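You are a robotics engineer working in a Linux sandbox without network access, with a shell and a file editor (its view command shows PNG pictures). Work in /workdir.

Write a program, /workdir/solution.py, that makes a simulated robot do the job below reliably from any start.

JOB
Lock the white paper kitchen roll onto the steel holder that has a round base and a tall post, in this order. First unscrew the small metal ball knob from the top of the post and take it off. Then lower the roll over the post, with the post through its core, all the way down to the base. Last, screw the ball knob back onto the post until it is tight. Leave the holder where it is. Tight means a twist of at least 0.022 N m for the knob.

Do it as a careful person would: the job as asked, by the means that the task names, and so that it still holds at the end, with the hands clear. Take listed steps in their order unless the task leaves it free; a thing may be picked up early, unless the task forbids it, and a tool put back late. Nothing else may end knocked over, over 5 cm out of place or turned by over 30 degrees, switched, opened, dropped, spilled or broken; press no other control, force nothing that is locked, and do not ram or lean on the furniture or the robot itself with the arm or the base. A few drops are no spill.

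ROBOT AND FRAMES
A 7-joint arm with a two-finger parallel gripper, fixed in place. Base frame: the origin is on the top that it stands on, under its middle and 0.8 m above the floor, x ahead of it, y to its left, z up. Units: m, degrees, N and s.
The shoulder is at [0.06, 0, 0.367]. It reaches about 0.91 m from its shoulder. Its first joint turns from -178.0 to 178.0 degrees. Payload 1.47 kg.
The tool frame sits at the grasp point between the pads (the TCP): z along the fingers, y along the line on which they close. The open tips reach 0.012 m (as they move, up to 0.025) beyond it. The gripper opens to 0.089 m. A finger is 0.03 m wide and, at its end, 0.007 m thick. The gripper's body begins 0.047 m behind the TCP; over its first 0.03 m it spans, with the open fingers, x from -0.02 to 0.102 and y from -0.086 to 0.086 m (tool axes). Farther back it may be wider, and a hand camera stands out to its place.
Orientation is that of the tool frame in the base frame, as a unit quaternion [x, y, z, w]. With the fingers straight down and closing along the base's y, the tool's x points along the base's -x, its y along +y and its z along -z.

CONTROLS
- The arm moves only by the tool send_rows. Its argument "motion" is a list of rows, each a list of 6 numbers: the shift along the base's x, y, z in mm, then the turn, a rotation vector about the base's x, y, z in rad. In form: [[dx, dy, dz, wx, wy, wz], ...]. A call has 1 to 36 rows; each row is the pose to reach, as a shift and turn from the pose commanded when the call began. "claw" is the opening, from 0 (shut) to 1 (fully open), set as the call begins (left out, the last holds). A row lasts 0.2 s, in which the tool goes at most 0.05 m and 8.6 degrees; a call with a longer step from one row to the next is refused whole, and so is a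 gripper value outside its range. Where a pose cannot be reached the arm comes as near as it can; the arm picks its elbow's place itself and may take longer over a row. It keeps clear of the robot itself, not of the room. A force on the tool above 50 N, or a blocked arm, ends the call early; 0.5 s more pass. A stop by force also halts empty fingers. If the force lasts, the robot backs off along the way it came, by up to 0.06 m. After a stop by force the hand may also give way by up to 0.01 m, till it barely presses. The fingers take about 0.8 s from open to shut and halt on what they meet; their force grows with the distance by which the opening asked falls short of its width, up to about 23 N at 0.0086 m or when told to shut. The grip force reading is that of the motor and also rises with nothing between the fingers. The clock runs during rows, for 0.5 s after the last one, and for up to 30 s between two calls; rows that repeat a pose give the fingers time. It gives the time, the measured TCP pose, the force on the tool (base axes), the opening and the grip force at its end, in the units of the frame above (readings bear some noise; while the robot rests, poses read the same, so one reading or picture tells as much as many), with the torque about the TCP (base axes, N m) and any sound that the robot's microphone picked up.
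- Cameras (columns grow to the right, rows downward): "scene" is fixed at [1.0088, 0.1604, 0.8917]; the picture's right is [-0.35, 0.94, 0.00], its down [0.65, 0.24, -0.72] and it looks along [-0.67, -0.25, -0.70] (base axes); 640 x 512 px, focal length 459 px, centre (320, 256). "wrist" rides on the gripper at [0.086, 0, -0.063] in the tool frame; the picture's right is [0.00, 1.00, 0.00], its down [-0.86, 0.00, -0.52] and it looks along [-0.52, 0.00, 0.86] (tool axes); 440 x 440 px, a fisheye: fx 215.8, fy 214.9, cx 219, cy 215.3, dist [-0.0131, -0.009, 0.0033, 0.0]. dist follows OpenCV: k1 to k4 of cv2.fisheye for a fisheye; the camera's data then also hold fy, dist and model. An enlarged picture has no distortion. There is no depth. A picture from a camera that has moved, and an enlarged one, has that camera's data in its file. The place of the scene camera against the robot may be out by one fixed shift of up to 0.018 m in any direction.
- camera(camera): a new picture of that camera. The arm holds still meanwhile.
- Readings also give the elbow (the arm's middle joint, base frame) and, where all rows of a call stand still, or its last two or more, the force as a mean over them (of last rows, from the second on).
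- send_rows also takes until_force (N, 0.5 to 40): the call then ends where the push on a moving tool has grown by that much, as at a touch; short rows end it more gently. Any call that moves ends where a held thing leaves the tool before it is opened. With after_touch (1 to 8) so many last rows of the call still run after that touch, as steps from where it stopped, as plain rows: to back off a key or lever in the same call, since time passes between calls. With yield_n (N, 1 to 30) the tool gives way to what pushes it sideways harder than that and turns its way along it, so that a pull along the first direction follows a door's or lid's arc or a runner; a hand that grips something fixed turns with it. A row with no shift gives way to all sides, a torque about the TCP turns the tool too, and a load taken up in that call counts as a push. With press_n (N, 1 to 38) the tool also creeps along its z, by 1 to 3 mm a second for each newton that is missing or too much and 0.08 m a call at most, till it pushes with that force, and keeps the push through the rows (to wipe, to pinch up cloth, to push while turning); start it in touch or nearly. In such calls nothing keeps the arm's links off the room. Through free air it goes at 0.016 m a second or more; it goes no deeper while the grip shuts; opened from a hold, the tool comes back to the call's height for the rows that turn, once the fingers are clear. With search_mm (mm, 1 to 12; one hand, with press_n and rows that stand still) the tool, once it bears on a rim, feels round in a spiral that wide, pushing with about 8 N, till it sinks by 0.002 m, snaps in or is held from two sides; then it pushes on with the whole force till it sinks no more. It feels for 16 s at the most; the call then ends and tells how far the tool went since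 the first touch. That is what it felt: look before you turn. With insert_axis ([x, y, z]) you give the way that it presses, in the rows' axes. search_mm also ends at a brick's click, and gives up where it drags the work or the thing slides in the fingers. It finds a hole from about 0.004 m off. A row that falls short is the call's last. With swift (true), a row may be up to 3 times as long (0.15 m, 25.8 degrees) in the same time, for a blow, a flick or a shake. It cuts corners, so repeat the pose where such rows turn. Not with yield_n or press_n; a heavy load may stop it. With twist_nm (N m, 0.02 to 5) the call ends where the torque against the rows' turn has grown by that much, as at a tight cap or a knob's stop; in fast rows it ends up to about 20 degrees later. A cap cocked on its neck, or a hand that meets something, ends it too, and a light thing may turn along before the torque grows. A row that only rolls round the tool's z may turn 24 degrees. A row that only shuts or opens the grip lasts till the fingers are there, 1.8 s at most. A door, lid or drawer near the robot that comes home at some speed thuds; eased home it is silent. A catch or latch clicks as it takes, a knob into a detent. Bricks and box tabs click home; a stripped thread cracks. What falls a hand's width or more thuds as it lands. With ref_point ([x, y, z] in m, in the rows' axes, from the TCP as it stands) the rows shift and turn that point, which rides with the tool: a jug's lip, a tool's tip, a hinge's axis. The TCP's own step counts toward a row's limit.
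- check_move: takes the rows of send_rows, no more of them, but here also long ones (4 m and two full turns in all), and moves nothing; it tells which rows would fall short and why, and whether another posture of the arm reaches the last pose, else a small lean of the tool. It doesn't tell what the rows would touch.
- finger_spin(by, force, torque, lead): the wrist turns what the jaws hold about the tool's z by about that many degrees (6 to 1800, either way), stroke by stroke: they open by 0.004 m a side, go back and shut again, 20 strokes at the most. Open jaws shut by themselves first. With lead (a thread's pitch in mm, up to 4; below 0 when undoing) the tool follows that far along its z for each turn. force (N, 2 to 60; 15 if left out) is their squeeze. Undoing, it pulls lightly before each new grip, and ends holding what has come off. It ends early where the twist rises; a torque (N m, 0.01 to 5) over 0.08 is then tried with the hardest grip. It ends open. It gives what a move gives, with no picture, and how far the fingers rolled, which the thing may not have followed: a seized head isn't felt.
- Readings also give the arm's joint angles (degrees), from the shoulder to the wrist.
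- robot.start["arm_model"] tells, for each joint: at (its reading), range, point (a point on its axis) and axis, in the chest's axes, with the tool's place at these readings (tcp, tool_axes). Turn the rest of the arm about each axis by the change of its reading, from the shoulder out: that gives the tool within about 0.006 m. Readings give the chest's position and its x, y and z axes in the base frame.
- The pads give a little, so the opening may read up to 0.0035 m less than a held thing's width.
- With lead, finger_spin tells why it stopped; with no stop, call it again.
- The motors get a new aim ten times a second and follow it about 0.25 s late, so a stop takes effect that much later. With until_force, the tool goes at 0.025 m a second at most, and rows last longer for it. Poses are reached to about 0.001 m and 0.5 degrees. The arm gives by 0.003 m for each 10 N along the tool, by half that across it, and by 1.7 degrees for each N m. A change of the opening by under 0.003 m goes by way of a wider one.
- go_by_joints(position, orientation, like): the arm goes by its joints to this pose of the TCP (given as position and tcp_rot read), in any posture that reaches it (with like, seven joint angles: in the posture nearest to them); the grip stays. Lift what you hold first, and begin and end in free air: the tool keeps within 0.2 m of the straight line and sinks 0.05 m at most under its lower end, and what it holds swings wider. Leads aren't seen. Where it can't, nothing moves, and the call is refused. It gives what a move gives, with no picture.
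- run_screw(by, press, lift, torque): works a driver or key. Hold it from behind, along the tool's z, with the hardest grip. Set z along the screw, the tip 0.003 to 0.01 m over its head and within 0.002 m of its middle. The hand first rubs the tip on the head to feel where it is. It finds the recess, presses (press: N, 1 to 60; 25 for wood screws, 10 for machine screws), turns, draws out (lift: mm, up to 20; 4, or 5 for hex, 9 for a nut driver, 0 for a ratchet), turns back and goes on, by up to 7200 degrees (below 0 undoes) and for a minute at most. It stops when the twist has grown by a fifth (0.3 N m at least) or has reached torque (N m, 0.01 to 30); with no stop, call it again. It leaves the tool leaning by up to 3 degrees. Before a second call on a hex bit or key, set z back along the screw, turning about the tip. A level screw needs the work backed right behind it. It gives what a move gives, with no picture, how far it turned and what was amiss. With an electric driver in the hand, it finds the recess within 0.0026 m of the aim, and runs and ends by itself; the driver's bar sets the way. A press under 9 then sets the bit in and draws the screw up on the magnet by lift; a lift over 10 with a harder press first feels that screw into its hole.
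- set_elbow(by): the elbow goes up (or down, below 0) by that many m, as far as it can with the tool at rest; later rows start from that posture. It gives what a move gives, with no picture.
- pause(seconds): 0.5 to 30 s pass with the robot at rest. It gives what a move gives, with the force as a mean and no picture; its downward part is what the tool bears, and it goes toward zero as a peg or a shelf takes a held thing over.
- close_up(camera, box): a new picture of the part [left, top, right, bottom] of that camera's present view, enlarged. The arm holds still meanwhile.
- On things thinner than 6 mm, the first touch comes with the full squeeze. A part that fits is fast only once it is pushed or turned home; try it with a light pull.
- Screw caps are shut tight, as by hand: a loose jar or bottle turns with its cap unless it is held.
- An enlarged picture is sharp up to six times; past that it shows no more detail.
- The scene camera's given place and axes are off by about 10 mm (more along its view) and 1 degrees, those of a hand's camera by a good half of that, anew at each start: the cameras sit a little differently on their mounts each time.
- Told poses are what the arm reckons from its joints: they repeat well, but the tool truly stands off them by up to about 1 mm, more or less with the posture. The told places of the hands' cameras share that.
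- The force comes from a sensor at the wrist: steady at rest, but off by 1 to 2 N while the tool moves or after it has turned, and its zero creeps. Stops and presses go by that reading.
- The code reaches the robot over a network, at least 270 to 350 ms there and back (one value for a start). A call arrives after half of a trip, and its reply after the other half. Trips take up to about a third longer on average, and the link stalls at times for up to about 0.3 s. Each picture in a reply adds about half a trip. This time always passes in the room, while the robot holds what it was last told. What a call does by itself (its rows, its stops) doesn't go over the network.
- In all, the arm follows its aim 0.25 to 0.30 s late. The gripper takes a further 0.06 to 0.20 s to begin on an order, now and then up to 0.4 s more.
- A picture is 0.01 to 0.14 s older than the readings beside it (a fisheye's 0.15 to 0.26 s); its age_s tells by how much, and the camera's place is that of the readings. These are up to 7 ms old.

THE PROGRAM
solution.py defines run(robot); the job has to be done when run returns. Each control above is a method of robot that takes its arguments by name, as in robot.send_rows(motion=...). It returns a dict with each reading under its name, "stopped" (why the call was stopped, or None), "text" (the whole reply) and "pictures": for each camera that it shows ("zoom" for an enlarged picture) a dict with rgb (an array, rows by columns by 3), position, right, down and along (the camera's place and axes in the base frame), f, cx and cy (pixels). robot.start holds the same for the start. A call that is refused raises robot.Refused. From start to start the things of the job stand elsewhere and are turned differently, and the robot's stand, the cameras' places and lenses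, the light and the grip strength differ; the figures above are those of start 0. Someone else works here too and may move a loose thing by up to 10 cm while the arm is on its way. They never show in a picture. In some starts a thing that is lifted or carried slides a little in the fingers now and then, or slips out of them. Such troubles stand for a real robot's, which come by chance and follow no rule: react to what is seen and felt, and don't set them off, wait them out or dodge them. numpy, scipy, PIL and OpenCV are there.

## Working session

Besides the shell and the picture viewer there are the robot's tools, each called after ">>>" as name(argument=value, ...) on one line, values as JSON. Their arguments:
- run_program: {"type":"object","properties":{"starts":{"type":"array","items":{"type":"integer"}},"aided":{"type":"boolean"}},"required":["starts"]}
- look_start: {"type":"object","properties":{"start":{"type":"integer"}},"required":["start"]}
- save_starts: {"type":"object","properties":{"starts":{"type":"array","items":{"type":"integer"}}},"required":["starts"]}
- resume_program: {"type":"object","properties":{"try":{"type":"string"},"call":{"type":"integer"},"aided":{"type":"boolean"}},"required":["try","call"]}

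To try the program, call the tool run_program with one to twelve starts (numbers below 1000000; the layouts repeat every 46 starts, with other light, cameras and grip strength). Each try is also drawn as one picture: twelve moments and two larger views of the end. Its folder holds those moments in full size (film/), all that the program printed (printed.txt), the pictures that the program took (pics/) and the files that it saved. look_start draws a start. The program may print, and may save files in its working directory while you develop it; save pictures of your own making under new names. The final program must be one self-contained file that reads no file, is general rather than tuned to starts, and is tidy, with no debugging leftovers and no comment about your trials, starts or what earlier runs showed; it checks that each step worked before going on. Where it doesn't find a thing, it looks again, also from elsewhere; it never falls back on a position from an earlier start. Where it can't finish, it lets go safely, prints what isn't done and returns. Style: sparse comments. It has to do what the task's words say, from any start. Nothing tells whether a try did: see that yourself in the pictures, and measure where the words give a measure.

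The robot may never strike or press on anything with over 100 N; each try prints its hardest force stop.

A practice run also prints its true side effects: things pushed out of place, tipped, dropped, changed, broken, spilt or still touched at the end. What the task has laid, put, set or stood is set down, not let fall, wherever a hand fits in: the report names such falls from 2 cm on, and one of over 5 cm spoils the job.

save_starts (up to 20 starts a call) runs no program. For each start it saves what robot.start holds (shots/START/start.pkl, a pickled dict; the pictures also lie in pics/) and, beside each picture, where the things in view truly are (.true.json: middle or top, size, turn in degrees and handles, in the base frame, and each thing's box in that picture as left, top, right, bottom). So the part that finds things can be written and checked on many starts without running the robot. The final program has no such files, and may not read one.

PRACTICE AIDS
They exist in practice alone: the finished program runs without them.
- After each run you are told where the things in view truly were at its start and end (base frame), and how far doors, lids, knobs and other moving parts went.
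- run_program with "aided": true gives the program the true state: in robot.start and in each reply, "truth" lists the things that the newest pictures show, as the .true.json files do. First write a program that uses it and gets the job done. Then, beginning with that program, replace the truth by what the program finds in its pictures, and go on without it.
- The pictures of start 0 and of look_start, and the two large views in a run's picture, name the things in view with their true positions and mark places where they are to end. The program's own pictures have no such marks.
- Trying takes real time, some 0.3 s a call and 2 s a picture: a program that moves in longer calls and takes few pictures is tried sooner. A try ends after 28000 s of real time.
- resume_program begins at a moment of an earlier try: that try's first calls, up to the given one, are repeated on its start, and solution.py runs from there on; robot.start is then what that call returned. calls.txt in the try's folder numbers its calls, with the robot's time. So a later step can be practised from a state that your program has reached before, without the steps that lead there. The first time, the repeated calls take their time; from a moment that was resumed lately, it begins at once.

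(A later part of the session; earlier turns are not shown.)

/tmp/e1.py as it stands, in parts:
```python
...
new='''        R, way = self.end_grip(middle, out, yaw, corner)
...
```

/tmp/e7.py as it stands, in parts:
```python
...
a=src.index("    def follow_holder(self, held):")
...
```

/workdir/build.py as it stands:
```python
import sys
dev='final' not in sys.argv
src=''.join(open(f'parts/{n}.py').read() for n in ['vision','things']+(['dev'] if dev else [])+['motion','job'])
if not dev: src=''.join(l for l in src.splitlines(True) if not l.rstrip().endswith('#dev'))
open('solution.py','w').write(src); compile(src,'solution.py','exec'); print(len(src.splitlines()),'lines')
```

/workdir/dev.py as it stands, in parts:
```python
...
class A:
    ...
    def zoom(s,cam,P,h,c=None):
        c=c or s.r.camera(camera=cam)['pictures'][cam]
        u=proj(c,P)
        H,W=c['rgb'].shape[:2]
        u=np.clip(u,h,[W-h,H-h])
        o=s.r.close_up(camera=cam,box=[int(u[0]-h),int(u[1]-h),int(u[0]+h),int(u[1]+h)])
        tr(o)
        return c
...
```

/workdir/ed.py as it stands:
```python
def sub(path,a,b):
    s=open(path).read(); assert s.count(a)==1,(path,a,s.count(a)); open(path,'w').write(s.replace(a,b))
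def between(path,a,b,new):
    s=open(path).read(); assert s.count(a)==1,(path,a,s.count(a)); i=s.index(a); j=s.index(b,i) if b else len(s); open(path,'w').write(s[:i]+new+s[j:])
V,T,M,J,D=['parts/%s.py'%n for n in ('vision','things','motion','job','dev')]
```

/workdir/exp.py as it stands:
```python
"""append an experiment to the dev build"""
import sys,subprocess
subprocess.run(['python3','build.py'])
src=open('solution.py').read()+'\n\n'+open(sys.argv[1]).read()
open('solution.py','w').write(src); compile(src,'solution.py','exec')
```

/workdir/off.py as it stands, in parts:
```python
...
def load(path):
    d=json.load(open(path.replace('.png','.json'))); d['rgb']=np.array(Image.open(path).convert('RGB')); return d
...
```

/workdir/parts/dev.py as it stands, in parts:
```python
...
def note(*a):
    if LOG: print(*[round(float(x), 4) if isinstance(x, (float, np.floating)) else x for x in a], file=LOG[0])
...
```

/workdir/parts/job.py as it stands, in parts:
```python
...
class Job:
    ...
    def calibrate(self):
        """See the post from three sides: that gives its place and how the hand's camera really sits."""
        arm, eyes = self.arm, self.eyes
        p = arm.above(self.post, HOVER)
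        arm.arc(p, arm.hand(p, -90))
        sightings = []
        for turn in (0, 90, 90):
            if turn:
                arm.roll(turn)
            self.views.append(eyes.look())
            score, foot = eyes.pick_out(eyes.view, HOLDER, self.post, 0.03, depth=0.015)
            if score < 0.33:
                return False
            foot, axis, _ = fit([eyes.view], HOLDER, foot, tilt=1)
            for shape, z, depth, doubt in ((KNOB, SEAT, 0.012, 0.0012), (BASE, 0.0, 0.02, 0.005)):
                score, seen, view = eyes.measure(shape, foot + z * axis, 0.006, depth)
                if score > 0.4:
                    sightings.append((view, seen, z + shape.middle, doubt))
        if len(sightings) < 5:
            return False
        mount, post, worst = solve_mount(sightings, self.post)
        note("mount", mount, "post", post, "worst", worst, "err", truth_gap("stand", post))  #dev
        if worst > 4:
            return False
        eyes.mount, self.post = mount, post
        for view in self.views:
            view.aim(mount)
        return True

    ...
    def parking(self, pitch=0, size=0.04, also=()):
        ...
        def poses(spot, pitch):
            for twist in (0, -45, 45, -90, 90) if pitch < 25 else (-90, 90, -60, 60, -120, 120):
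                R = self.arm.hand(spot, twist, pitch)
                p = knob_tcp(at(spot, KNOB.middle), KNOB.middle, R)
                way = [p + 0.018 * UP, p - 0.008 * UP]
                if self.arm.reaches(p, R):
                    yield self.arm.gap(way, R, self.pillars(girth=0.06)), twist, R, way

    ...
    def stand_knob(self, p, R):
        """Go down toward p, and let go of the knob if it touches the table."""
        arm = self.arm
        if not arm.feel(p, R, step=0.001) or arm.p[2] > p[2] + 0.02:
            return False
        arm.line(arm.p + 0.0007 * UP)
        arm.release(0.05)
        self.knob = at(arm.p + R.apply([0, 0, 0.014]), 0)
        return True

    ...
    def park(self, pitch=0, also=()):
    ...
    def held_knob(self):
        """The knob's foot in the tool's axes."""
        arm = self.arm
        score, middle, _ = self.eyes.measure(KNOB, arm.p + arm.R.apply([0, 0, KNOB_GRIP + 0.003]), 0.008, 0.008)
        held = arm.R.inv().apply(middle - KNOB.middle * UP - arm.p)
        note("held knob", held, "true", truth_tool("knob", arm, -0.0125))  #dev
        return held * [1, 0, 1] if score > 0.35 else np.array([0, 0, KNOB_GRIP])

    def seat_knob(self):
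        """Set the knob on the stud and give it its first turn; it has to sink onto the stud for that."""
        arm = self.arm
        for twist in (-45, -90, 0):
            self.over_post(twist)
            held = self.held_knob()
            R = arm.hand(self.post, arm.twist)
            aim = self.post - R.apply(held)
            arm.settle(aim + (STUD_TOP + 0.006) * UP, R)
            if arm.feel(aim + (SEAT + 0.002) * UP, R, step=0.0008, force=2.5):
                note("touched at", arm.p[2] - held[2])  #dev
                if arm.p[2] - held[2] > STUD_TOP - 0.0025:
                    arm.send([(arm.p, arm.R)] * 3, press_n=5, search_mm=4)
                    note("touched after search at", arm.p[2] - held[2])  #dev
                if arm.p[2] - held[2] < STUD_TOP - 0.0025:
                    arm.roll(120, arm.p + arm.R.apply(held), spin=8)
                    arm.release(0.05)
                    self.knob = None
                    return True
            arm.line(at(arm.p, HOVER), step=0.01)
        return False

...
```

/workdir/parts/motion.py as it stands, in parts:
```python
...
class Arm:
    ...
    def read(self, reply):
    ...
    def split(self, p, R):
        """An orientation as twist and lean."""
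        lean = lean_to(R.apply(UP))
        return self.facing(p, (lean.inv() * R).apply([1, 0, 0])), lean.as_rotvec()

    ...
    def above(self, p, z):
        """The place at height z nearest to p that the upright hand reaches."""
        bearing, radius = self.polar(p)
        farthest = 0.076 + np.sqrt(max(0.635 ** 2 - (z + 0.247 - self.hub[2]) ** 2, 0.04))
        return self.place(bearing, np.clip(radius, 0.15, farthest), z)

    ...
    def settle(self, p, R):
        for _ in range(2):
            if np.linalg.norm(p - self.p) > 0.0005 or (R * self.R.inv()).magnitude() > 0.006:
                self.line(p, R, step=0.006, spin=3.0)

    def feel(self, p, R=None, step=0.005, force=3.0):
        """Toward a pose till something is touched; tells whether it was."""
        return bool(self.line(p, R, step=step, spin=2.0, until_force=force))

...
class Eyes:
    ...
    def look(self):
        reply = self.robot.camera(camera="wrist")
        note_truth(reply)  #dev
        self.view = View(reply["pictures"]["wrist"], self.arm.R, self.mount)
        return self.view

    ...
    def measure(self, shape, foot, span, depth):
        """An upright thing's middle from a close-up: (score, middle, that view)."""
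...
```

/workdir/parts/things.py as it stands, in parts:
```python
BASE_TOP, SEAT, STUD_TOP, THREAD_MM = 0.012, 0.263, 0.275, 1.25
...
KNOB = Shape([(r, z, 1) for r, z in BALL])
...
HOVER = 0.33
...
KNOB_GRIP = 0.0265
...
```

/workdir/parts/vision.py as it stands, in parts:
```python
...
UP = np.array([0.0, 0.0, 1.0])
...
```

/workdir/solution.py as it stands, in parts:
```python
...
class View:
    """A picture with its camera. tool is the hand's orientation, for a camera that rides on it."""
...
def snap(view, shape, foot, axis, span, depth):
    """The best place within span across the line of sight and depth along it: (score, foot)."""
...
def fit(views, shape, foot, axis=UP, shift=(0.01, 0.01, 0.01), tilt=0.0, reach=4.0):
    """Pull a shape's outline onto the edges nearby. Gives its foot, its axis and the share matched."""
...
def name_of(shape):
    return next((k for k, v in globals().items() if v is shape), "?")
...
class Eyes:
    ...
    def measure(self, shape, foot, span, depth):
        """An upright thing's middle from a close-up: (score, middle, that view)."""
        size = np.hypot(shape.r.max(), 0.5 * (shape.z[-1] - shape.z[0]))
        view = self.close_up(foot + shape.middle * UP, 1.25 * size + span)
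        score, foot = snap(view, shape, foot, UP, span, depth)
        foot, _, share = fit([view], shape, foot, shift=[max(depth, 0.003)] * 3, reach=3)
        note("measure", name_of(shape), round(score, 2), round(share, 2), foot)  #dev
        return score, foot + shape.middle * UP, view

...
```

View /workdir/a.png

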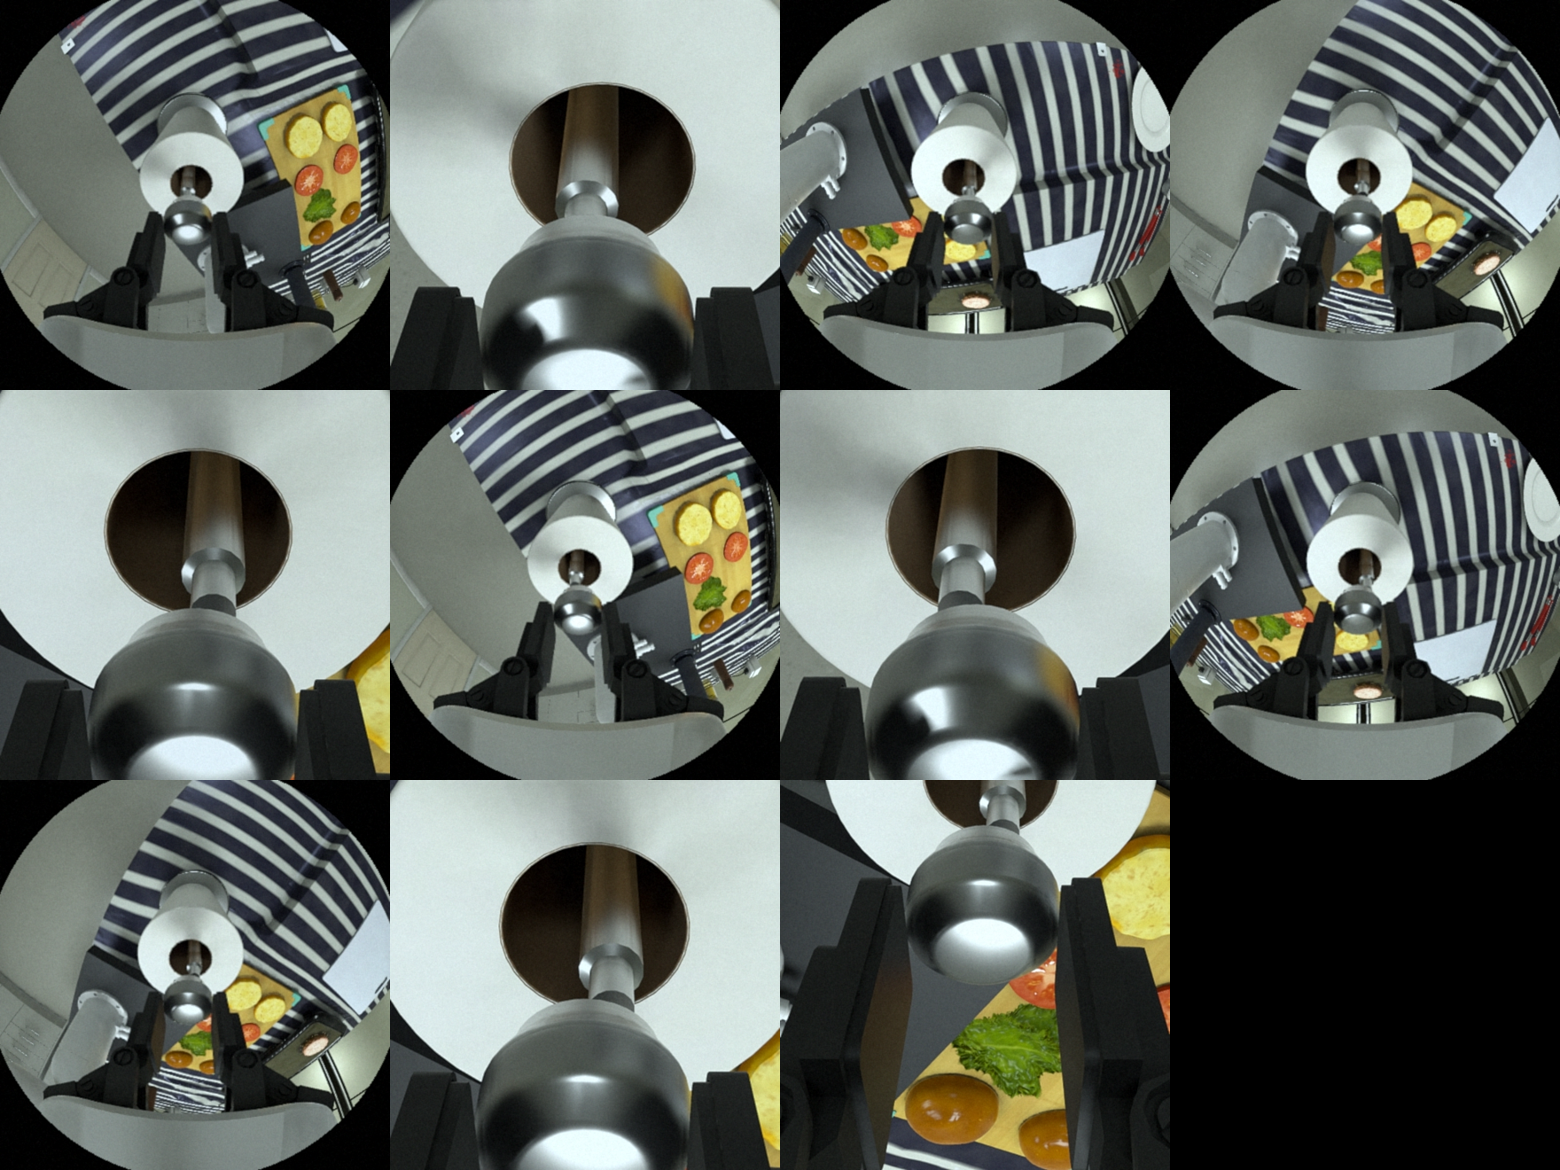

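```bash
cd /workdir; cat runs/054_start152/pics/135_zoom.json | tr -d ' \n' | cut -c1-500; echo; cat off.py | head -30; python3 - <<'E'
import re,glob
# early touches while parking
for f in sorted(glob.glob('runs/0[45]*/log.txt')):
    L=open(f).read().splitlines(); out=[]
    for i,l in enumerate(L):
        m=re.match(r'\s+\. ([\d.]+) \[([^\]]*)\].* op (0\.0\d+) stopped in row \d+: the force',l)
        if m and 0.028<float(m[3])<0.034:
            z=float(m[2].split(',')[2])
            if 0.0295<z<0.08: out.append(z)
    if out: print(f[5:-8],out)
E
```

```text
{"position":[0.0508,-0.3555,0.3933],"right":[-0.8288,-0.5595,0.0017],"down":[-0.4771,0.7082,0.5203],"along":[-0.2923,0.4303,-0.854],"f":664.2,"cx":250.1,"cy":36.2,"age_s":0.234}

import json,sys,numpy as np,cv2,pickle
from PIL import Image
def load(path):
    d=json.load(open(path.replace('.png','.json'))); d['rgb']=np.array(Image.open(path).convert('RGB')); return d
def draw(view,items,scale=1):
    im=cv2.resize(view.rgb,None,fx=scale,fy=scale,interpolation=cv2.INTER_CUBIC).copy()
    for k,(shape,foot,axis) in enumerate(items):
        p,t,_=shape.outline(foot,axis,view.eye,fine=2)
        for u in (view.project(p)+0.5)*scale-0.5:
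            if np.abs(u).max()<5000: cv2.circle(im,(int(round(u[0])),int(round(u[1]))),1,[(255,0,0),(0,255,0),(0,200,255),(255,0,255)][k%4],-1)
    return im
def sheet(ims,out,cols=3):
    h=max(i.shape[0] for i in ims); w=max(i.shape[1] for i in ims)
    M=np.zeros((h*((len(ims)+cols-1)//cols),w*min(cols,len(ims)),3),np.uint8)
    for k,i in enumerate(ims): M[h*(k//cols):h*(k//cols)+i.shape[0],w*(k%cols):w*(k%cols)+i.shape[1]]=i
    Image.fromarray(M).save(out)
import glob,re,ast
def run11(s):
    """pictures of run 011 by tag, with truth"""
    d=f'runs/011_start{s}'; files=sorted(glob.glob(d+'/pics/*.png'))[2:]
    lines=[l for l in open(d+'/printed.txt') if ' t None ' in l]
    groups=[]
    for f in files:
        if 'zoom' in f: groups[-1].append(f)
        else: groups.append([f])
    out=[]
    for l,g in zip(lines,groups):
        tag=l.split(' t None')[0]; p=np.array([float(x) for x in re.search(r'\[([^\]]*)\]',l).group(1).split()])
        tr={a.strip():(np.array(b),c) for a,b,c in ast.literal_eval(l[l.rindex('[('):])} if '[(' in l else {}
        out.append((tag,p,tr,g))
042_start109 [0.0339]
042_start110 [0.0298]
042_start114 [0.0306]
043_start18 [0.0302]
043_start25 [0.0344, 0.0297, 0.0311]
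043_start4 [0.0303]
044_start108 [0.045]
046_start10 [0.0358, 0.0296, 0.037]
046_start4 [0.0312, 0.0303, 0.0316]
050_start25 [0.0309]
054_start139 [0.032]
054_start152 [0.0296]
```

```bash
cd /workdir; cat > t37.py <<'E'
import re,glob,numpy as np,os,json
import solution as S
from off import load
from scipy.spatial.transform import Rotation as Rot
num=lambda s:np.array([float(x) for x in re.findall(r'-?\d+\.?\d*(?:e-?\d+)?',s)])
CAM=np.array([[0,1,0],[-0.857,0,-0.515],[-0.515,0,0.857]])
for f in sorted(glob.glob('runs/054*/log.txt')+glob.glob('runs/044*/log.txt')):
    L=open(f).read().splitlines(); d=os.path.dirname(f)
    mount=num([l for l in L if l.startswith('mount')][0].split('post')[0])
    pics=sorted(glob.glob(d+'/pics/*.png')); js=[json.load(open(p[:-3]+'json')) for p in pics]
    for i,l in enumerate(L):
        if not l.startswith('held knob'): continue
        true=num(l.split('true')[1])[:3]; p=num([x for x in L[:i] if x.startswith('  .')][-1])[1:4]
        c=[k for k in range(2,len(pics)) if 'zoom' in pics[k] and 'zoom' in pics[k-1] and 'wrist' in pics[k-2] and js[k]['cy']<100 and abs(np.linalg.norm(np.array(js[k]['position'])-p)-0.1066)<0.003 and abs(js[k]['position'][2]-p[2]-0.063)<0.003]
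        if not c: continue
        k=c[-1]; w=js[k-2]; A=np.array([w[a] for a in('right','down','along')]); R=Rot.from_matrix(A.T@CAM)
        v=S.View(load(pics[k]),R,mount); out=[]
        for slid in (0.003,0.016):
            foot=p+R.apply([0,0,S.KNOB_GRIP+slid])
            sc,foot=S.snap(v,S.KNOB,foot,S.UP,0.008,0.008); foot,_,sh=S.fit([v],S.KNOB,foot,shift=[0.008]*3,reach=3)
            h=R.inv().apply(foot-p); out.append(f'{sc:.2f} {1000*h[0]:5.1f} {1000*h[2]:5.1f}')
        print(d[5:],out,'true',np.round(1000*true[[0,2]],1))
E
python3 t37.py
```

```text
044_start108 ['0.81  -0.7  32.0', '0.81  -0.7  32.0'] true [-0.3 32.1]
044_start108 ['0.73  -1.7  32.6', '0.72  -1.7  32.6'] true [-0.4 31.7]
044_start110 ['0.81   0.2  26.6', '0.46  -4.9  33.7'] true [ 0.1 27.4]
044_start118 ['0.78  -0.0  26.7', '0.40 -13.2  42.4'] true [ 1.1 27. ]
044_start124 ['0.79   0.3  25.4', '0.35 -10.1  48.1'] true [ 0.9 26. ]
044_start125 ['0.80  -0.4  26.0', '0.29   2.8  39.9'] true [ 0.3 26.8]
044_start127 ['0.88  -0.6  25.7', '0.36   0.6  28.2'] true [-1.2 26.4]
044_start127 ['0.89  -0.4  25.9', '0.37  -4.7  46.9'] true [-0.6 26.2]
044_start92 ['0.80   0.3  25.5', '0.35 -12.5  49.6'] true [ 0.4 25.4]
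044_start93 ['0.82  -0.7  26.1', '0.29 -14.7  49.1'] true [ 0.3 25.8]
044_start94 ['0.87   0.3  25.7', '0.27  -1.8  45.6'] true [ 0.8 26.8]
044_start95 ['0.70  -1.1  26.6', '0.29   2.5  40.0'] true [-0.4 26.7]
044_start97 ['0.70  -0.5  26.5', '0.27 -12.8  51.7'] true [ 0.4 26.9]
054_start138 ['0.79   0.6  25.8', '0.36  -6.2  34.6'] true [ 0.9 26.3]
054_start139 ['0.81  -0.3  25.9', '0.27  -9.0  46.7'] true [ 1.  26.2]
054_start143 ['0.81  -0.7  26.2', '0.27 -11.2  49.8'] true [ 0.5 27. ]
054_start144 ['0.84  -0.1  26.9', '0.51  -6.3  34.9'] true [-0. 27.]
054_start152 ['0.39   7.4  30.4', '0.64   0.4  44.8'] true [ 0.6 45.4]
054_start154 ['0.78  -0.3  26.4', '0.19   4.6  37.4'] true [-0.3 27. ]
054_start156 ['0.81  -0.3  25.8', '0.24   0.2  42.6'] true [-0.9 26.1]
054_start159 ['0.84   0.1  25.7', '0.45  -8.5  38.0'] true [ 0.3 26. ]
054_start163 ['0.82  -0.4  26.4', '0.31  -1.2  31.5'] true [ 0.  26.9]
054_start164 ['0.83  -0.3  26.2', '0.34  -9.3  38.6'] true [ 0.5 26.2]
054_start172 ['0.84  -0.5  26.9', '0.49 -12.6  42.3'] true [ 0.  27.2]
054_start173 ['0.88  -0.5  26.4', '0.31   4.7  27.4'] true [-0.9 26.3]
```

```bash
cd /workdir; cat > /tmp/e.py <<'E'
from ed import *
sub(J,'''        """The knob's foot in the tool's axes."""
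        arm = self.arm
        score, middle, _ = self.eyes.measure(KNOB, arm.p + arm.R.apply([0, 0, KNOB_GRIP + 0.003]), 0.008, 0.008)
''','''        """The knob's foot in the tool's axes; it may have slid toward the fingertips."""
        arm = self.arm
        feet = [arm.p + arm.R.apply([0, 0, depth]) - KNOB.middle * UP for depth in (0.017, 0.03)]
        score, middle, _ = max((self.eyes.measure(KNOB, foot, 0.008, 0.008) for foot in feet), key=first)
''')
sub(J,"return held * [1, 0, 1] if score > 0.35 else","return held * [1, 0, 1] if score > 0.45 else")
sub(J,"""            p = arm.above(self.post, HOVER)
            with suppress(NoRoom):
""","""            p = arm.above(self.post, HOVER + 0.02 * (attempt % 2) * bool(arm.holding))
            with suppress(NoRoom):
""")
sub(J,"""            arm.settle(aim + (STUD_TOP + 0.006) * UP, R)
            if arm.feel(aim + (SEAT + 0.002) * UP, R, step=0.0008, force=2.5):
""","""            if not arm.feel(aim + (STUD_TOP + 0.007) * UP, R, force=4):
                arm.settle(aim + (STUD_TOP + 0.006) * UP, R)
            if arm.feel(aim + (SEAT + 0.002) * UP, R, step=0.0008, force=2.5):
""")
sub(J,"way = [p + 0.018 * UP, p - 0.008 * UP]","way = [p + 0.025 * UP, p - 0.008 * UP]")
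sub(J,"""        if not arm.feel(p, R, step=0.001) or arm.p[2] > p[2] + 0.02:
            return False
""","""        if not arm.feel(p, R, step=0.001):
            return False
        if arm.p[2] > p[2] + 0.02:
            self.eyes.look()
            if (arm.p + R.apply(self.held_knob()))[2] > 0.008:
                return False
""")
E
python3 /tmp/e.py; python3 build.py; grep -n "way\[0\] + 0.05\|way\[0\]" parts/job.py | cut -c1-150
```

```text
1579 lines
181:        plans = [(cost, R, [arm.above(way[0], TRAVEL if self.fallen else HOVER)] + way)
190:            note("   ", arm.split(way[0], R), way[-1])  #dev
191:            arm.travel(way[0], np.clip(arm.split(way[0], R)[0], -170, 170))
196:                arm.line(way[0], R, spin=3.0)
197:                arm.trail = [(way[0], R), (way[1], R)]
407:        if not arm.trail or arm.p[2] > 0.06 or apart(way[0], arm.p) > 0.15:
409:        (start, turned), over = arm.trail[-1], way[0] + 0.05 * UP
422:                if not arm.feel(way[0] + 0.05 * UP, R, force=5):
424:                    if not arm.feel(way[0], R, force=5) and self.stand_knob(way[1], R):
713:        arm.settle(way[0], R)
718:            arm.line(way[0], R, step=0.006)
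```

```bash
cd /workdir; cat > ex/slid.py <<'E'
def RESUME(job, steps):
    close=job.close_on_knob
    job.close_on_knob=lambda p,R: close(p+0.0165*UP*(p[2]<0.06),R)
    screw=job.screw_on; once=[1]
    def screw_on():
        if once: once.pop(); note("TEST PARK"); job.park(); return False
        return screw()
    job.screw_on=screw_on
    return steps
E
python3 exp.py ex/slid.py
```

```text
1579 lines
```

>>> run_program(starts=[152,139,164,173], aided=true)

```text
start 152: the program ran to its end; ended at 806 s after 200 calls; force stops 0; side effects: none; picture: runs/055_start152/film.png
truly, at the start (base frame, m): kitchen roll stand middle [0.001, -0.29, 0.138], turned 114.0 degrees; kitchen roll middle [0.083, 0.348, 0.113], turned 66.0 degrees; knob middle [0.001, -0.29, 0.275], turned 114.0 degrees
truly, at the end (base frame, m): kitchen roll stand middle [0.001, -0.29, 0.138], turned 106.0 degrees; kitchen roll middle [0.005, -0.283, 0.125], turned -133.0 degrees; knob middle [0.001, -0.29, 0.275], turned -154.0 degrees; bun bottom middle [-0.218, -0.182, 0.028]
truly, parts that move: tomato ketchup bottle flip lid turns from 0 (shut) to 150 (open) degrees: -0 at the start, -0 to -0 on the way, -0 at the end; dial turns from 0 (shut) to 355 (open) degrees: 0 at the start, 0 to 0 on the way, 0 at the end
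Looking for the knob: the knob slipped out of the fingers.
Done: the roll is on the holder and the knob is tight.

start 139: the program ran to its end; ended at 671 s after 181 calls; force stops 0; side effects: none; picture: runs/055_start139/film.png
truly, at the start (base frame, m): kitchen roll stand middle [0.416, -0.01, 0.138], turned 140.0 degrees; kitchen roll middle [0.643, 0.051, 0.113], turned 43.0 degrees; knob middle [0.416, -0.01, 0.275], turned 139.0 degrees
truly, at the end (base frame, m): kitchen roll stand middle [0.414, -0.008, 0.138], turned 141.0 degrees; kitchen roll middle [0.408, -0.009, 0.125], turned 36.0 degrees; knob middle [0.414, -0.008, 0.275], turned 21.0 degrees
Done: the roll is on the holder and the knob is tight.

start 164: the program ran to its end; ended at 662 s after 179 calls; force stops 0; side effects: none; picture: runs/055_start164/film.png
truly, at the start (base frame, m): kitchen roll stand middle [0.009, 0.622, 0.138], turned -110.0 degrees; kitchen roll middle [0.059, 0.284, 0.113], turned -161.0 degrees; knob middle [0.009, 0.622, 0.275], turned -110.0 degrees
truly, at the end (base frame, m): kitchen roll stand middle [0.01, 0.622, 0.138], turned -110.0 degrees; kitchen roll middle [0.01, 0.616, 0.125], turned -155.0 degrees; knob middle [0.01, 0.622, 0.275], turned 155.0 degrees
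Done: the roll is on the holder and the knob is tight.

start 173: the program ran to its end; ended at 675 s after 180 calls; force stops 0; side effects: none; picture: runs/055_start173/film.png
truly, at the start (base frame, m): kitchen roll stand middle [0.451, 0.404, 0.138], turned -52.0 degrees; kitchen roll middle [0.259, 0.16, 0.113], turned 175.0 degrees; knob middle [0.451, 0.404, 0.275], turned -52.0 degrees
truly, at the end (base frame, m): kitchen roll stand middle [0.452, 0.404, 0.138], turned -59.0 degrees; kitchen roll middle [0.449, 0.398, 0.125], turned -95.0 degrees; knob middle [0.452, 0.404, 0.275], turned -155.0 degrees
Done: the roll is on the holder and the knob is tight.
```

```bash
cd /workdir; for s in 152 139 164 173; do echo $s; awk '/STEP screwing/{f=1} f' runs/055_start$s/log.txt | grep -E "^(held knob|TEST|touched|approach|LOST|measure STUD|twist stop)" | cut -c1-120; done
```

```text
152
approach 53 0.0 0.0736
TEST PARK
held knob [0.0009 0.0001 0.041 ] true (array([0.0008, 0.0005, 0.0424]), 0)
approach 53 0.0 0.0877
LOST [ 0.0601 -0.5749  0.    ]
approach 53 0.0 0.0899
measure STUD 0.46 0.45 [ 0.0012 -0.2899 -0.0072]
measure STUD 0.83 0.82 [ 0.0009 -0.2896  0.0014]
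held knob [-0.0006  0.0003  0.0441] true (array([0.0014, 0.0001, 0.0431]), 0)
touched at 0.2738
touched after search at 0.2687
twist stop -5.9207
twist stop -1.6036
139
approach 55 0.0 0.0366
TEST PARK
held knob [0.0002 0.0002 0.0421] true (array([0.0011, 0.0015, 0.0424]), 0)
approach 55 0.0 0.0382
measure STUD 0.44 0.4 [ 0.4138 -0.0076 -0.0081]
measure STUD 0.88 0.87 [ 0.4134 -0.0081 -0.0003]
held knob [0.0008 0.0002 0.0421] true (array([ 0.0017, -0.    ,  0.0428]), 0)
touched at 0.2701
twist stop -40.862
twist stop -39.7424
164
approach 55 0.0276 0.0283
TEST PARK
held knob [0.0001 0.     0.0421] true (array([0.0001, 0.0002, 0.0423]), 0)
approach 55 0.0 0.0973
measure STUD 0.41 0.43 [ 0.0092  0.6224 -0.0094]
measure STUD 0.74 0.75 [ 0.0101  0.6218 -0.0006]
held knob [-0.0001  0.0003  0.043 ] true (array([-0.0005, -0.0005,  0.0435]), 0)
touched at 0.27
twist stop -13.853
twist stop -6.9073
173
approach 55 0.0 0.0357
TEST PARK
held knob [0.0002 0.0001 0.0422] true (array([-0.0003,  0.0009,  0.0423]), 0)
approach 55 0.0 0.0898
measure STUD 0.57 0.6 [0.45   0.4051 0.0004]
measure STUD 0.82 0.76 [0.4502 0.4056 0.0007]
held knob [-0.0007 -0.0005  0.0418] true (array([-0.0001,  0.0006,  0.043 ]), 1)
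touched at 0.2706
twist stop -24.788
twist stop -21.1854
```

```bash
cd /workdir; cp -r parts old/parts_056; python3 build.py final; awk 'length>120{print FILENAME": "FNR}' solution.py; grep -nE "note|TRUTH|dev_|truth|open\(|#dev" solution.py; grep -n "#" solution.py | cut -c1-140; python3 - <<'E'
import ast,re
src=open('solution.py').read(); t=ast.parse(src)
names=[n.name for n in ast.walk(t) if isinstance(n,(ast.FunctionDef,ast.ClassDef))]+[x.id for n in t.body if isinstance(n,ast.Assign) for y in n.targets for x in ast.walk(y) if isinstance(x,ast.Name)]
print('unused:',[n for n in names if len(re.findall(r'\b'+n+r'\b',src))<2])
for f in ast.walk(t):
    if isinstance(f,ast.FunctionDef):
        st={n.id for n in ast.walk(f) if isinstance(n,ast.Name) and isinstance(n.ctx,ast.Store)}|{a.arg for a in f.args.args}
        ld={n.id for n in ast.walk(f) if isinstance(n,ast.Name) and isinstance(n.ctx,ast.Load)}
        u=st-ld-{'_','self'}
        if u: print(f.name,u)
E
```

```text
1496 lines
337:    # Only what lies in the table's plane looks the same from two places.
372:HANGING = (WALL_GRIP + ROLL_HEIGHT * UP, -UP)  # the held roll's foot and axis in the tool's axes
375:# The hand as balls in the tool's axes: x, y, z, radius.
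587:                # Behind the mast: draw the hand in and pass inside it.
726:        self.knob = None  # its place while it is off the post
727:        self.tipped = None  # the hand's pitch that would have the held knob upright, if that is known
728:        self.misses = []  # (place, line of the jaws) of grips at the loose knob that failed
730:        self.landmarks = [HOLDER]  # what shows where the post is
733:    # Finding things
849:    # Going down among the things
895:    # The knob
1203:    # The roll
1322:            # Make way for the post beside the finger in the core, then go on till roll or hand meets the holder.
unused: ['run']
measure {'share'}
```

```bash
cd /workdir; cat > /tmp/e.py <<'E'
from ed import *
sub(M,"""        foot, _, share = fit([view], shape, foot, shift=[max(depth, 0.003)] * 3, reach=3)
        note("measure", name_of(shape), round(score, 2), round(share, 2), foot)  #dev
""","""        foot = fit([view], shape, foot, shift=[max(depth, 0.003)] * 3, reach=3)[0]
        note("measure", name_of(shape), round(score, 2), foot)  #dev
""")
E
python3 /tmp/e.py; python3 build.py final; cp solution.py old/solution_056_final.py; cp -r parts/* old/parts_056/; tail -22 solution.py
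```

```text
1496 lines
                arm.release(0.045)
        arm.rise()


def run(robot):
    job = Job(robot)
    steps = [(job.survey, "finding the holder and the roll"),
             (lambda: job.with_knob(job.put_aside), "taking the knob off"),
             (job.put_roll_on, "lowering the roll over the post"),
             (lambda: job.with_knob(job.screw_on), "screwing the knob back on tight")]
    for done, (step, _) in enumerate(steps):
        try:
            step()
        except (Trouble, robot.Refused) as why:
            print(f"Not done: {'; '.join(name for _, name in steps[done:])} ({why}).")
            break
    else:
        print("Done: the roll is on the holder and the knob is tight.")
    try:
        job.let_go()
    except (Trouble, robot.Refused) as why:
        print(f"The hand could not be taken clear ({why}).")
```

>>> run_program(starts=[20,36,37,38,39,40,41,42,43,44,45], aided=false)

```text
start 20: the simulator could not run this start; take another

start 36: the program ran to its end; ended at 604 s after 149 calls; force stops 0; side effects: none; picture: runs/056_start36/film.png
truly, at the start (base frame, m): kitchen roll stand middle [0.228, -0.249, 0.138], turned -63.0 degrees; kitchen roll middle [0.384, -0.387, 0.113], turned -46.0 degrees; knob middle [0.228, -0.249, 0.275], turned -63.0 degrees
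truly, at the end (base frame, m): kitchen roll stand middle [0.224, -0.248, 0.138], turned -69.0 degrees; kitchen roll middle [0.218, -0.243, 0.125], turned -59.0 degrees; knob middle [0.224, -0.248, 0.275], turned -169.0 degrees
truly, parts that move: drip tray slides from 0 (shut) to 85 (open) mm: 0 at the start, 0 to 0 on the way, 0 at the end
Done: the roll is on the holder and the knob is tight.

start 37: the program ran to its end; ended at 629 s after 150 calls; force stops 0; side effects: none; picture: runs/056_start37/film.png
truly, at the start (base frame, m): kitchen roll stand middle [0.444, 0.412, 0.138], turned -10.0 degrees; kitchen roll middle [0.231, 0.282, 0.113], turned -34.0 degrees
truly, at the end (base frame, m): kitchen roll stand middle [0.444, 0.411, 0.138], turned -10.0 degrees; kitchen roll middle [0.44, 0.404, 0.125], turned -44.0 degrees; knob middle [0.444, 0.411, 0.275], turned -141.0 degrees
truly, parts that move: drip tray slides from 0 (shut) to 85 (open) mm: 0 at the start, 0 to 0 on the way, 0 at the end
Done: the roll is on the holder and the knob is tight.

start 38: the program ran to its end; ended at 649 s after 155 calls; force stops 0; side effects: none; picture: runs/056_start38/film.png
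truly, at the start (base frame, m): kitchen roll stand middle [0.019, 0.312, 0.138], turned 59.0 degrees; kitchen roll middle [0.083, -0.259, 0.113], turned 0.0 degrees; knob middle [0.019, 0.312, 0.275], turned 59.0 degrees
truly, at the end (base frame, m): kitchen roll stand middle [0.02, 0.31, 0.138], turned 47.0 degrees; kitchen roll middle [0.019, 0.302, 0.125], turned -97.0 degrees; knob middle [0.02, 0.31, 0.275], turned -93.0 degrees
truly, parts that move: drip tray slides from 0 (shut) to 85 (open) mm: 0 at the start, 0 to 0 on the way, 0 at the end; tomato ketchup bottle flip lid turns from 0 (shut) to 150 (open) degrees: -0 at the start, -0 to -0 on the way, -0 at the end
Done: the roll is on the holder and the knob is tight.

start 39: the program ran to its end; ended at 607 s after 146 calls; force stops 0; side effects: none; picture: runs/056_start39/film.png
truly, at the start (base frame, m): kitchen roll stand middle [0.538, 0.067, 0.138], turned 72.0 degrees; kitchen roll middle [0.832, 0.031, 0.113], turned -80.0 degrees; knob middle [0.538, 0.067, 0.275], turned 71.0 degrees
truly, at the end (base frame, m): kitchen roll stand middle [0.538, 0.067, 0.138], turned 67.0 degrees; kitchen roll middle [0.532, 0.062, 0.125], turned -84.0 degrees; knob middle [0.538, 0.067, 0.275], turned 104.0 degrees; bun top middle [0.613, 0.291, 0.031]; lettuce leaf middle [0.5, 0.288, 0.025], its own corners [[0.467, 0.245, 0.024], [0.52, 0.24, 0.022], [0.546, 0.325, 0.037], [0.461, 0.318, 0.03]], 100% lying open; lettuce leaf middle [0.496, 0.287, 0.021], its own corners [[0.445, 0.262, 0.019], [0.529, 0.236, 0.021], [0.524, 0.328, 0.027], [0.449, 0.326, 0.023]], 100% lying open; tomato slice middle [0.394, 0.26, 0.022]
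truly, parts that move: drip tray slides from 0 (shut) to 85 (open) mm: 0 at the start, 0 to 0 on the way, 0 at the end; tomato ketchup bottle flip lid turns from 0 (shut) to 150 (open) degrees: -0 at the start, -0 to -0 on the way, -0 at the end
Done: the roll is on the holder and the knob is tight.

start 40: the program ran to its end; ended at 788 s after 212 calls; force stops 0; side effects: none; picture: runs/056_start40/film.png
truly, at the start (base frame, m): kitchen roll stand middle [0.053, -0.308, 0.138], turned 80.0 degrees; kitchen roll middle [0.033, 0.307, 0.113], turned -164.0 degrees; knob middle [0.053, -0.308, 0.275], turned 80.0 degrees
truly, at the end (base frame, m): kitchen roll stand middle [0.053, -0.307, 0.138], turned 80.0 degrees; kitchen roll middle [0.052, -0.3, 0.125], turned 6.0 degrees; knob middle [0.053, -0.307, 0.275], turned 91.0 degrees
truly, parts that move: tomato ketchup bottle flip lid turns from 0 (shut) to 150 (open) degrees: -0 at the start, -0 to -0 on the way, -0 at the end; dial turns from 0 (shut) to 355 (open) degrees: 0 at the start, 0 to 0 on the way, 0 at the end
Looking for the knob: the knob slipped out of the fingers.
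Done: the roll is on the holder and the knob is tight.

start 41: the program ran to its end; ended at 764 s after 223 calls; force stops 0; side effects: none; picture: runs/056_start41/film.png
truly, at the start (base frame, m): kitchen roll stand middle [0.403, -0.009, 0.138], turned 63.0 degrees; kitchen roll middle [0.652, 0.003, 0.113], turned -144.0 degrees; knob middle [0.403, -0.009, 0.275], turned 63.0 degrees
truly, at the end (base frame, m): kitchen roll stand middle [0.403, -0.009, 0.138], turned 60.0 degrees; kitchen roll middle [0.396, -0.012, 0.125], turned -151.0 degrees; knob middle [0.403, -0.009, 0.275], turned -6.0 degrees
truly, parts that move: drip tray slides from 0 (shut) to 85 (open) mm: 0 at the start, 0 to 0 on the way, 0 at the end
Looking for the knob: the knob slipped out of the fingers.
Looking for the knob: the knob slipped out of the fingers.
Done: the roll is on the holder and the knob is tight.

start 42: the program ran to its end; ended at 597 s after 140 calls; force stops 0; side effects: none; picture: runs/056_start42/film.png
truly, at the start (base frame, m): kitchen roll stand middle [0.242, 0.027, 0.138], turned -89.0 degrees; kitchen roll middle [0.563, 0.024, 0.113], turned 52.0 degrees; knob middle [0.242, 0.027, 0.275], turned -89.0 degrees
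truly, at the end (base frame, m): kitchen roll stand middle [0.242, 0.025, 0.138], turned -87.0 degrees; kitchen roll middle [0.239, 0.033, 0.125], turned -34.0 degrees; knob middle [0.242, 0.025, 0.275], turned 53.0 degrees; bun bottom middle [0.268, 0.268, 0.028]
truly, parts that move: drip tray slides from 0 (shut) to 85 (open) mm: 0 at the start, 0 to 0 on the way, 0 at the end
Done: the roll is on the holder and the knob is tight.

start 43: the program ran to its end; ended at 600 s after 145 calls; force stops 0; side effects: none; picture: runs/056_start43/film.png
truly, at the start (base frame, m): kitchen roll stand middle [0.419, -0.028, 0.138], turned 61.0 degrees; kitchen roll middle [0.673, -0.084, 0.113], turned -162.0 degrees; knob middle [0.419, -0.028, 0.275], turned 61.0 degrees
truly, at the end (base frame, m): kitchen roll stand middle [0.418, -0.029, 0.138], turned 58.0 degrees; kitchen roll middle [0.411, -0.029, 0.125], turned -159.0 degrees; knob middle [0.418, -0.029, 0.275], turned -88.0 degrees; tomato slice middle [0.394, 0.21, 0.022]
Done: the roll is on the holder and the knob is tight.

start 44: the program ran to its end; ended at 609 s after 143 calls; force stops 0; side effects: none; picture: runs/056_start44/film.png
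truly, at the start (base frame, m): kitchen roll stand middle [0.493, -0.053, 0.138], turned 174.0 degrees; kitchen roll middle [0.813, 0.009, 0.113], turned 148.0 degrees; knob middle [0.493, -0.053, 0.275], turned 174.0 degrees
truly, at the end (base frame, m): kitchen roll stand middle [0.492, -0.053, 0.138], turned 171.0 degrees; kitchen roll middle [0.483, -0.054, 0.125], turned 135.0 degrees; knob middle [0.492, -0.053, 0.275], turned -142.0 degrees
Done: the roll is on the holder and the knob is tight.

start 45: the program ran to its end; ended at 730 s after 200 calls; force stops 0; side effects: none; picture: runs/056_start45/film.png
truly, at the start (base frame, m): kitchen roll stand middle [0.267, -0.253, 0.138], turned -42.0 degrees; kitchen roll middle [0.555, -0.507, 0.113], turned -126.0 degrees; knob middle [0.267, -0.253, 0.275], turned -42.0 degrees
truly, at the end (base frame, m): kitchen roll stand middle [0.267, -0.253, 0.138], turned -45.0 degrees; kitchen roll middle [0.263, -0.251, 0.125], turned -137.0 degrees; knob middle [0.267, -0.253, 0.275], turned 118.0 degrees
truly, parts that move: drip tray slides from 0 (shut) to 85 (open) mm: 0 at the start, 0 to 0 on the way, 0 at the end
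Looking for the knob: the knob slipped out of the fingers.
Done: the roll is on the holder and the knob is tight.
```

```bash
cd /workdir; cmp solution.py old/solution_056_final.py && echo same; python3 - <<'E'
from PIL import Image, ImageDraw
o=Image.new('RGB',(1600,1200))
for i,s in enumerate(range(36,46)):
    im=Image.open(f'runs/056_start{s}/film.png').convert('RGB').crop((70,600,570,1000)).resize((400,320))
    ImageDraw.Draw(im).text((4,4),str(s),fill=(255,255,0)); o.paste(im,(400*(i%4),320*(i//4)))
o.crop((0,0,1600,960)).save('a.png')
o=Image.new('RGB',(1600,640))
import glob
for i,s in enumerate(range(36,46)):
    f=sorted(glob.glob(f'runs/056_start{s}/pics/*zoom.png'))[-1]
    im=Image.open(f).convert('RGB').resize((320,320)); ImageDraw.Draw(im).text((4,4),str(s),fill=(255,0,0)); o.paste(im,(320*(i%5),320*(i//5)))
o.save('b.png')
E
tail -12 runs/056_start36/calls.txt; for r in runs/054_* runs/055_*; do grep -B1 "^twist stop" $r/log.txt | grep "^  \." | tail -1 | grep -o " T [-0-9.]* op [0-9.]* .\{0,58\}"; done
```

```text
same
138 584.5 s send_rows
139 585.8 s send_rows
140 587.1 s send_rows
141 589.7 s send_rows
142 591.7 s send_rows
143 593.0 s send_rows
144 595.5 s send_rows
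145 597.4 s send_rows
146 600.7 s send_rows
147 601.0 s camera
148 601.5 s close_up
149 603.9 s send_rows
 T -0.03 op 0.0323 stopped in row 3: the torque grew by the amount asked; the
 T -0.02 op 0.0324 stopped in row 3: the torque grew by the amount asked; the
 T -0.04 op 0.0317 stopped in row 3: the torque grew by the amount asked; the
 T -0.02 op 0.0308 stopped in row 4: the torque grew by the amount asked; the
 T -0.03 op 0.0309 stopped in row 2: the torque grew by the amount asked; the
 T -0.04 op 0.0319 stopped in row 3: the torque grew by the amount asked; the
 T -0.03 op 0.0325 stopped in row 2: the torque grew by the amount asked; the
 T -0.04 op 0.0312 stopped in row 2: the torque grew by the amount asked; the
 T -0.02 op 0.0308 stopped in row 3: the torque grew by the amount asked; the
 T -0.04 op 0.0313 stopped in row 3: the torque grew by the amount asked; the
 T -0.04 op 0.0313 stopped in row 3: the torque grew by the amount asked; the
 T -0.02 op 0.0308 stopped in row 2: the torque grew by the amount asked; the
 T -0.03 op 0.0309 stopped in row 3: the torque grew by the amount asked; the
 T -0.02 op 0.0312 stopped in row 3: the torque grew by the amount asked; the
 T -0.03 op 0.0323 stopped in row 3: the torque grew by the amount asked; the
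```

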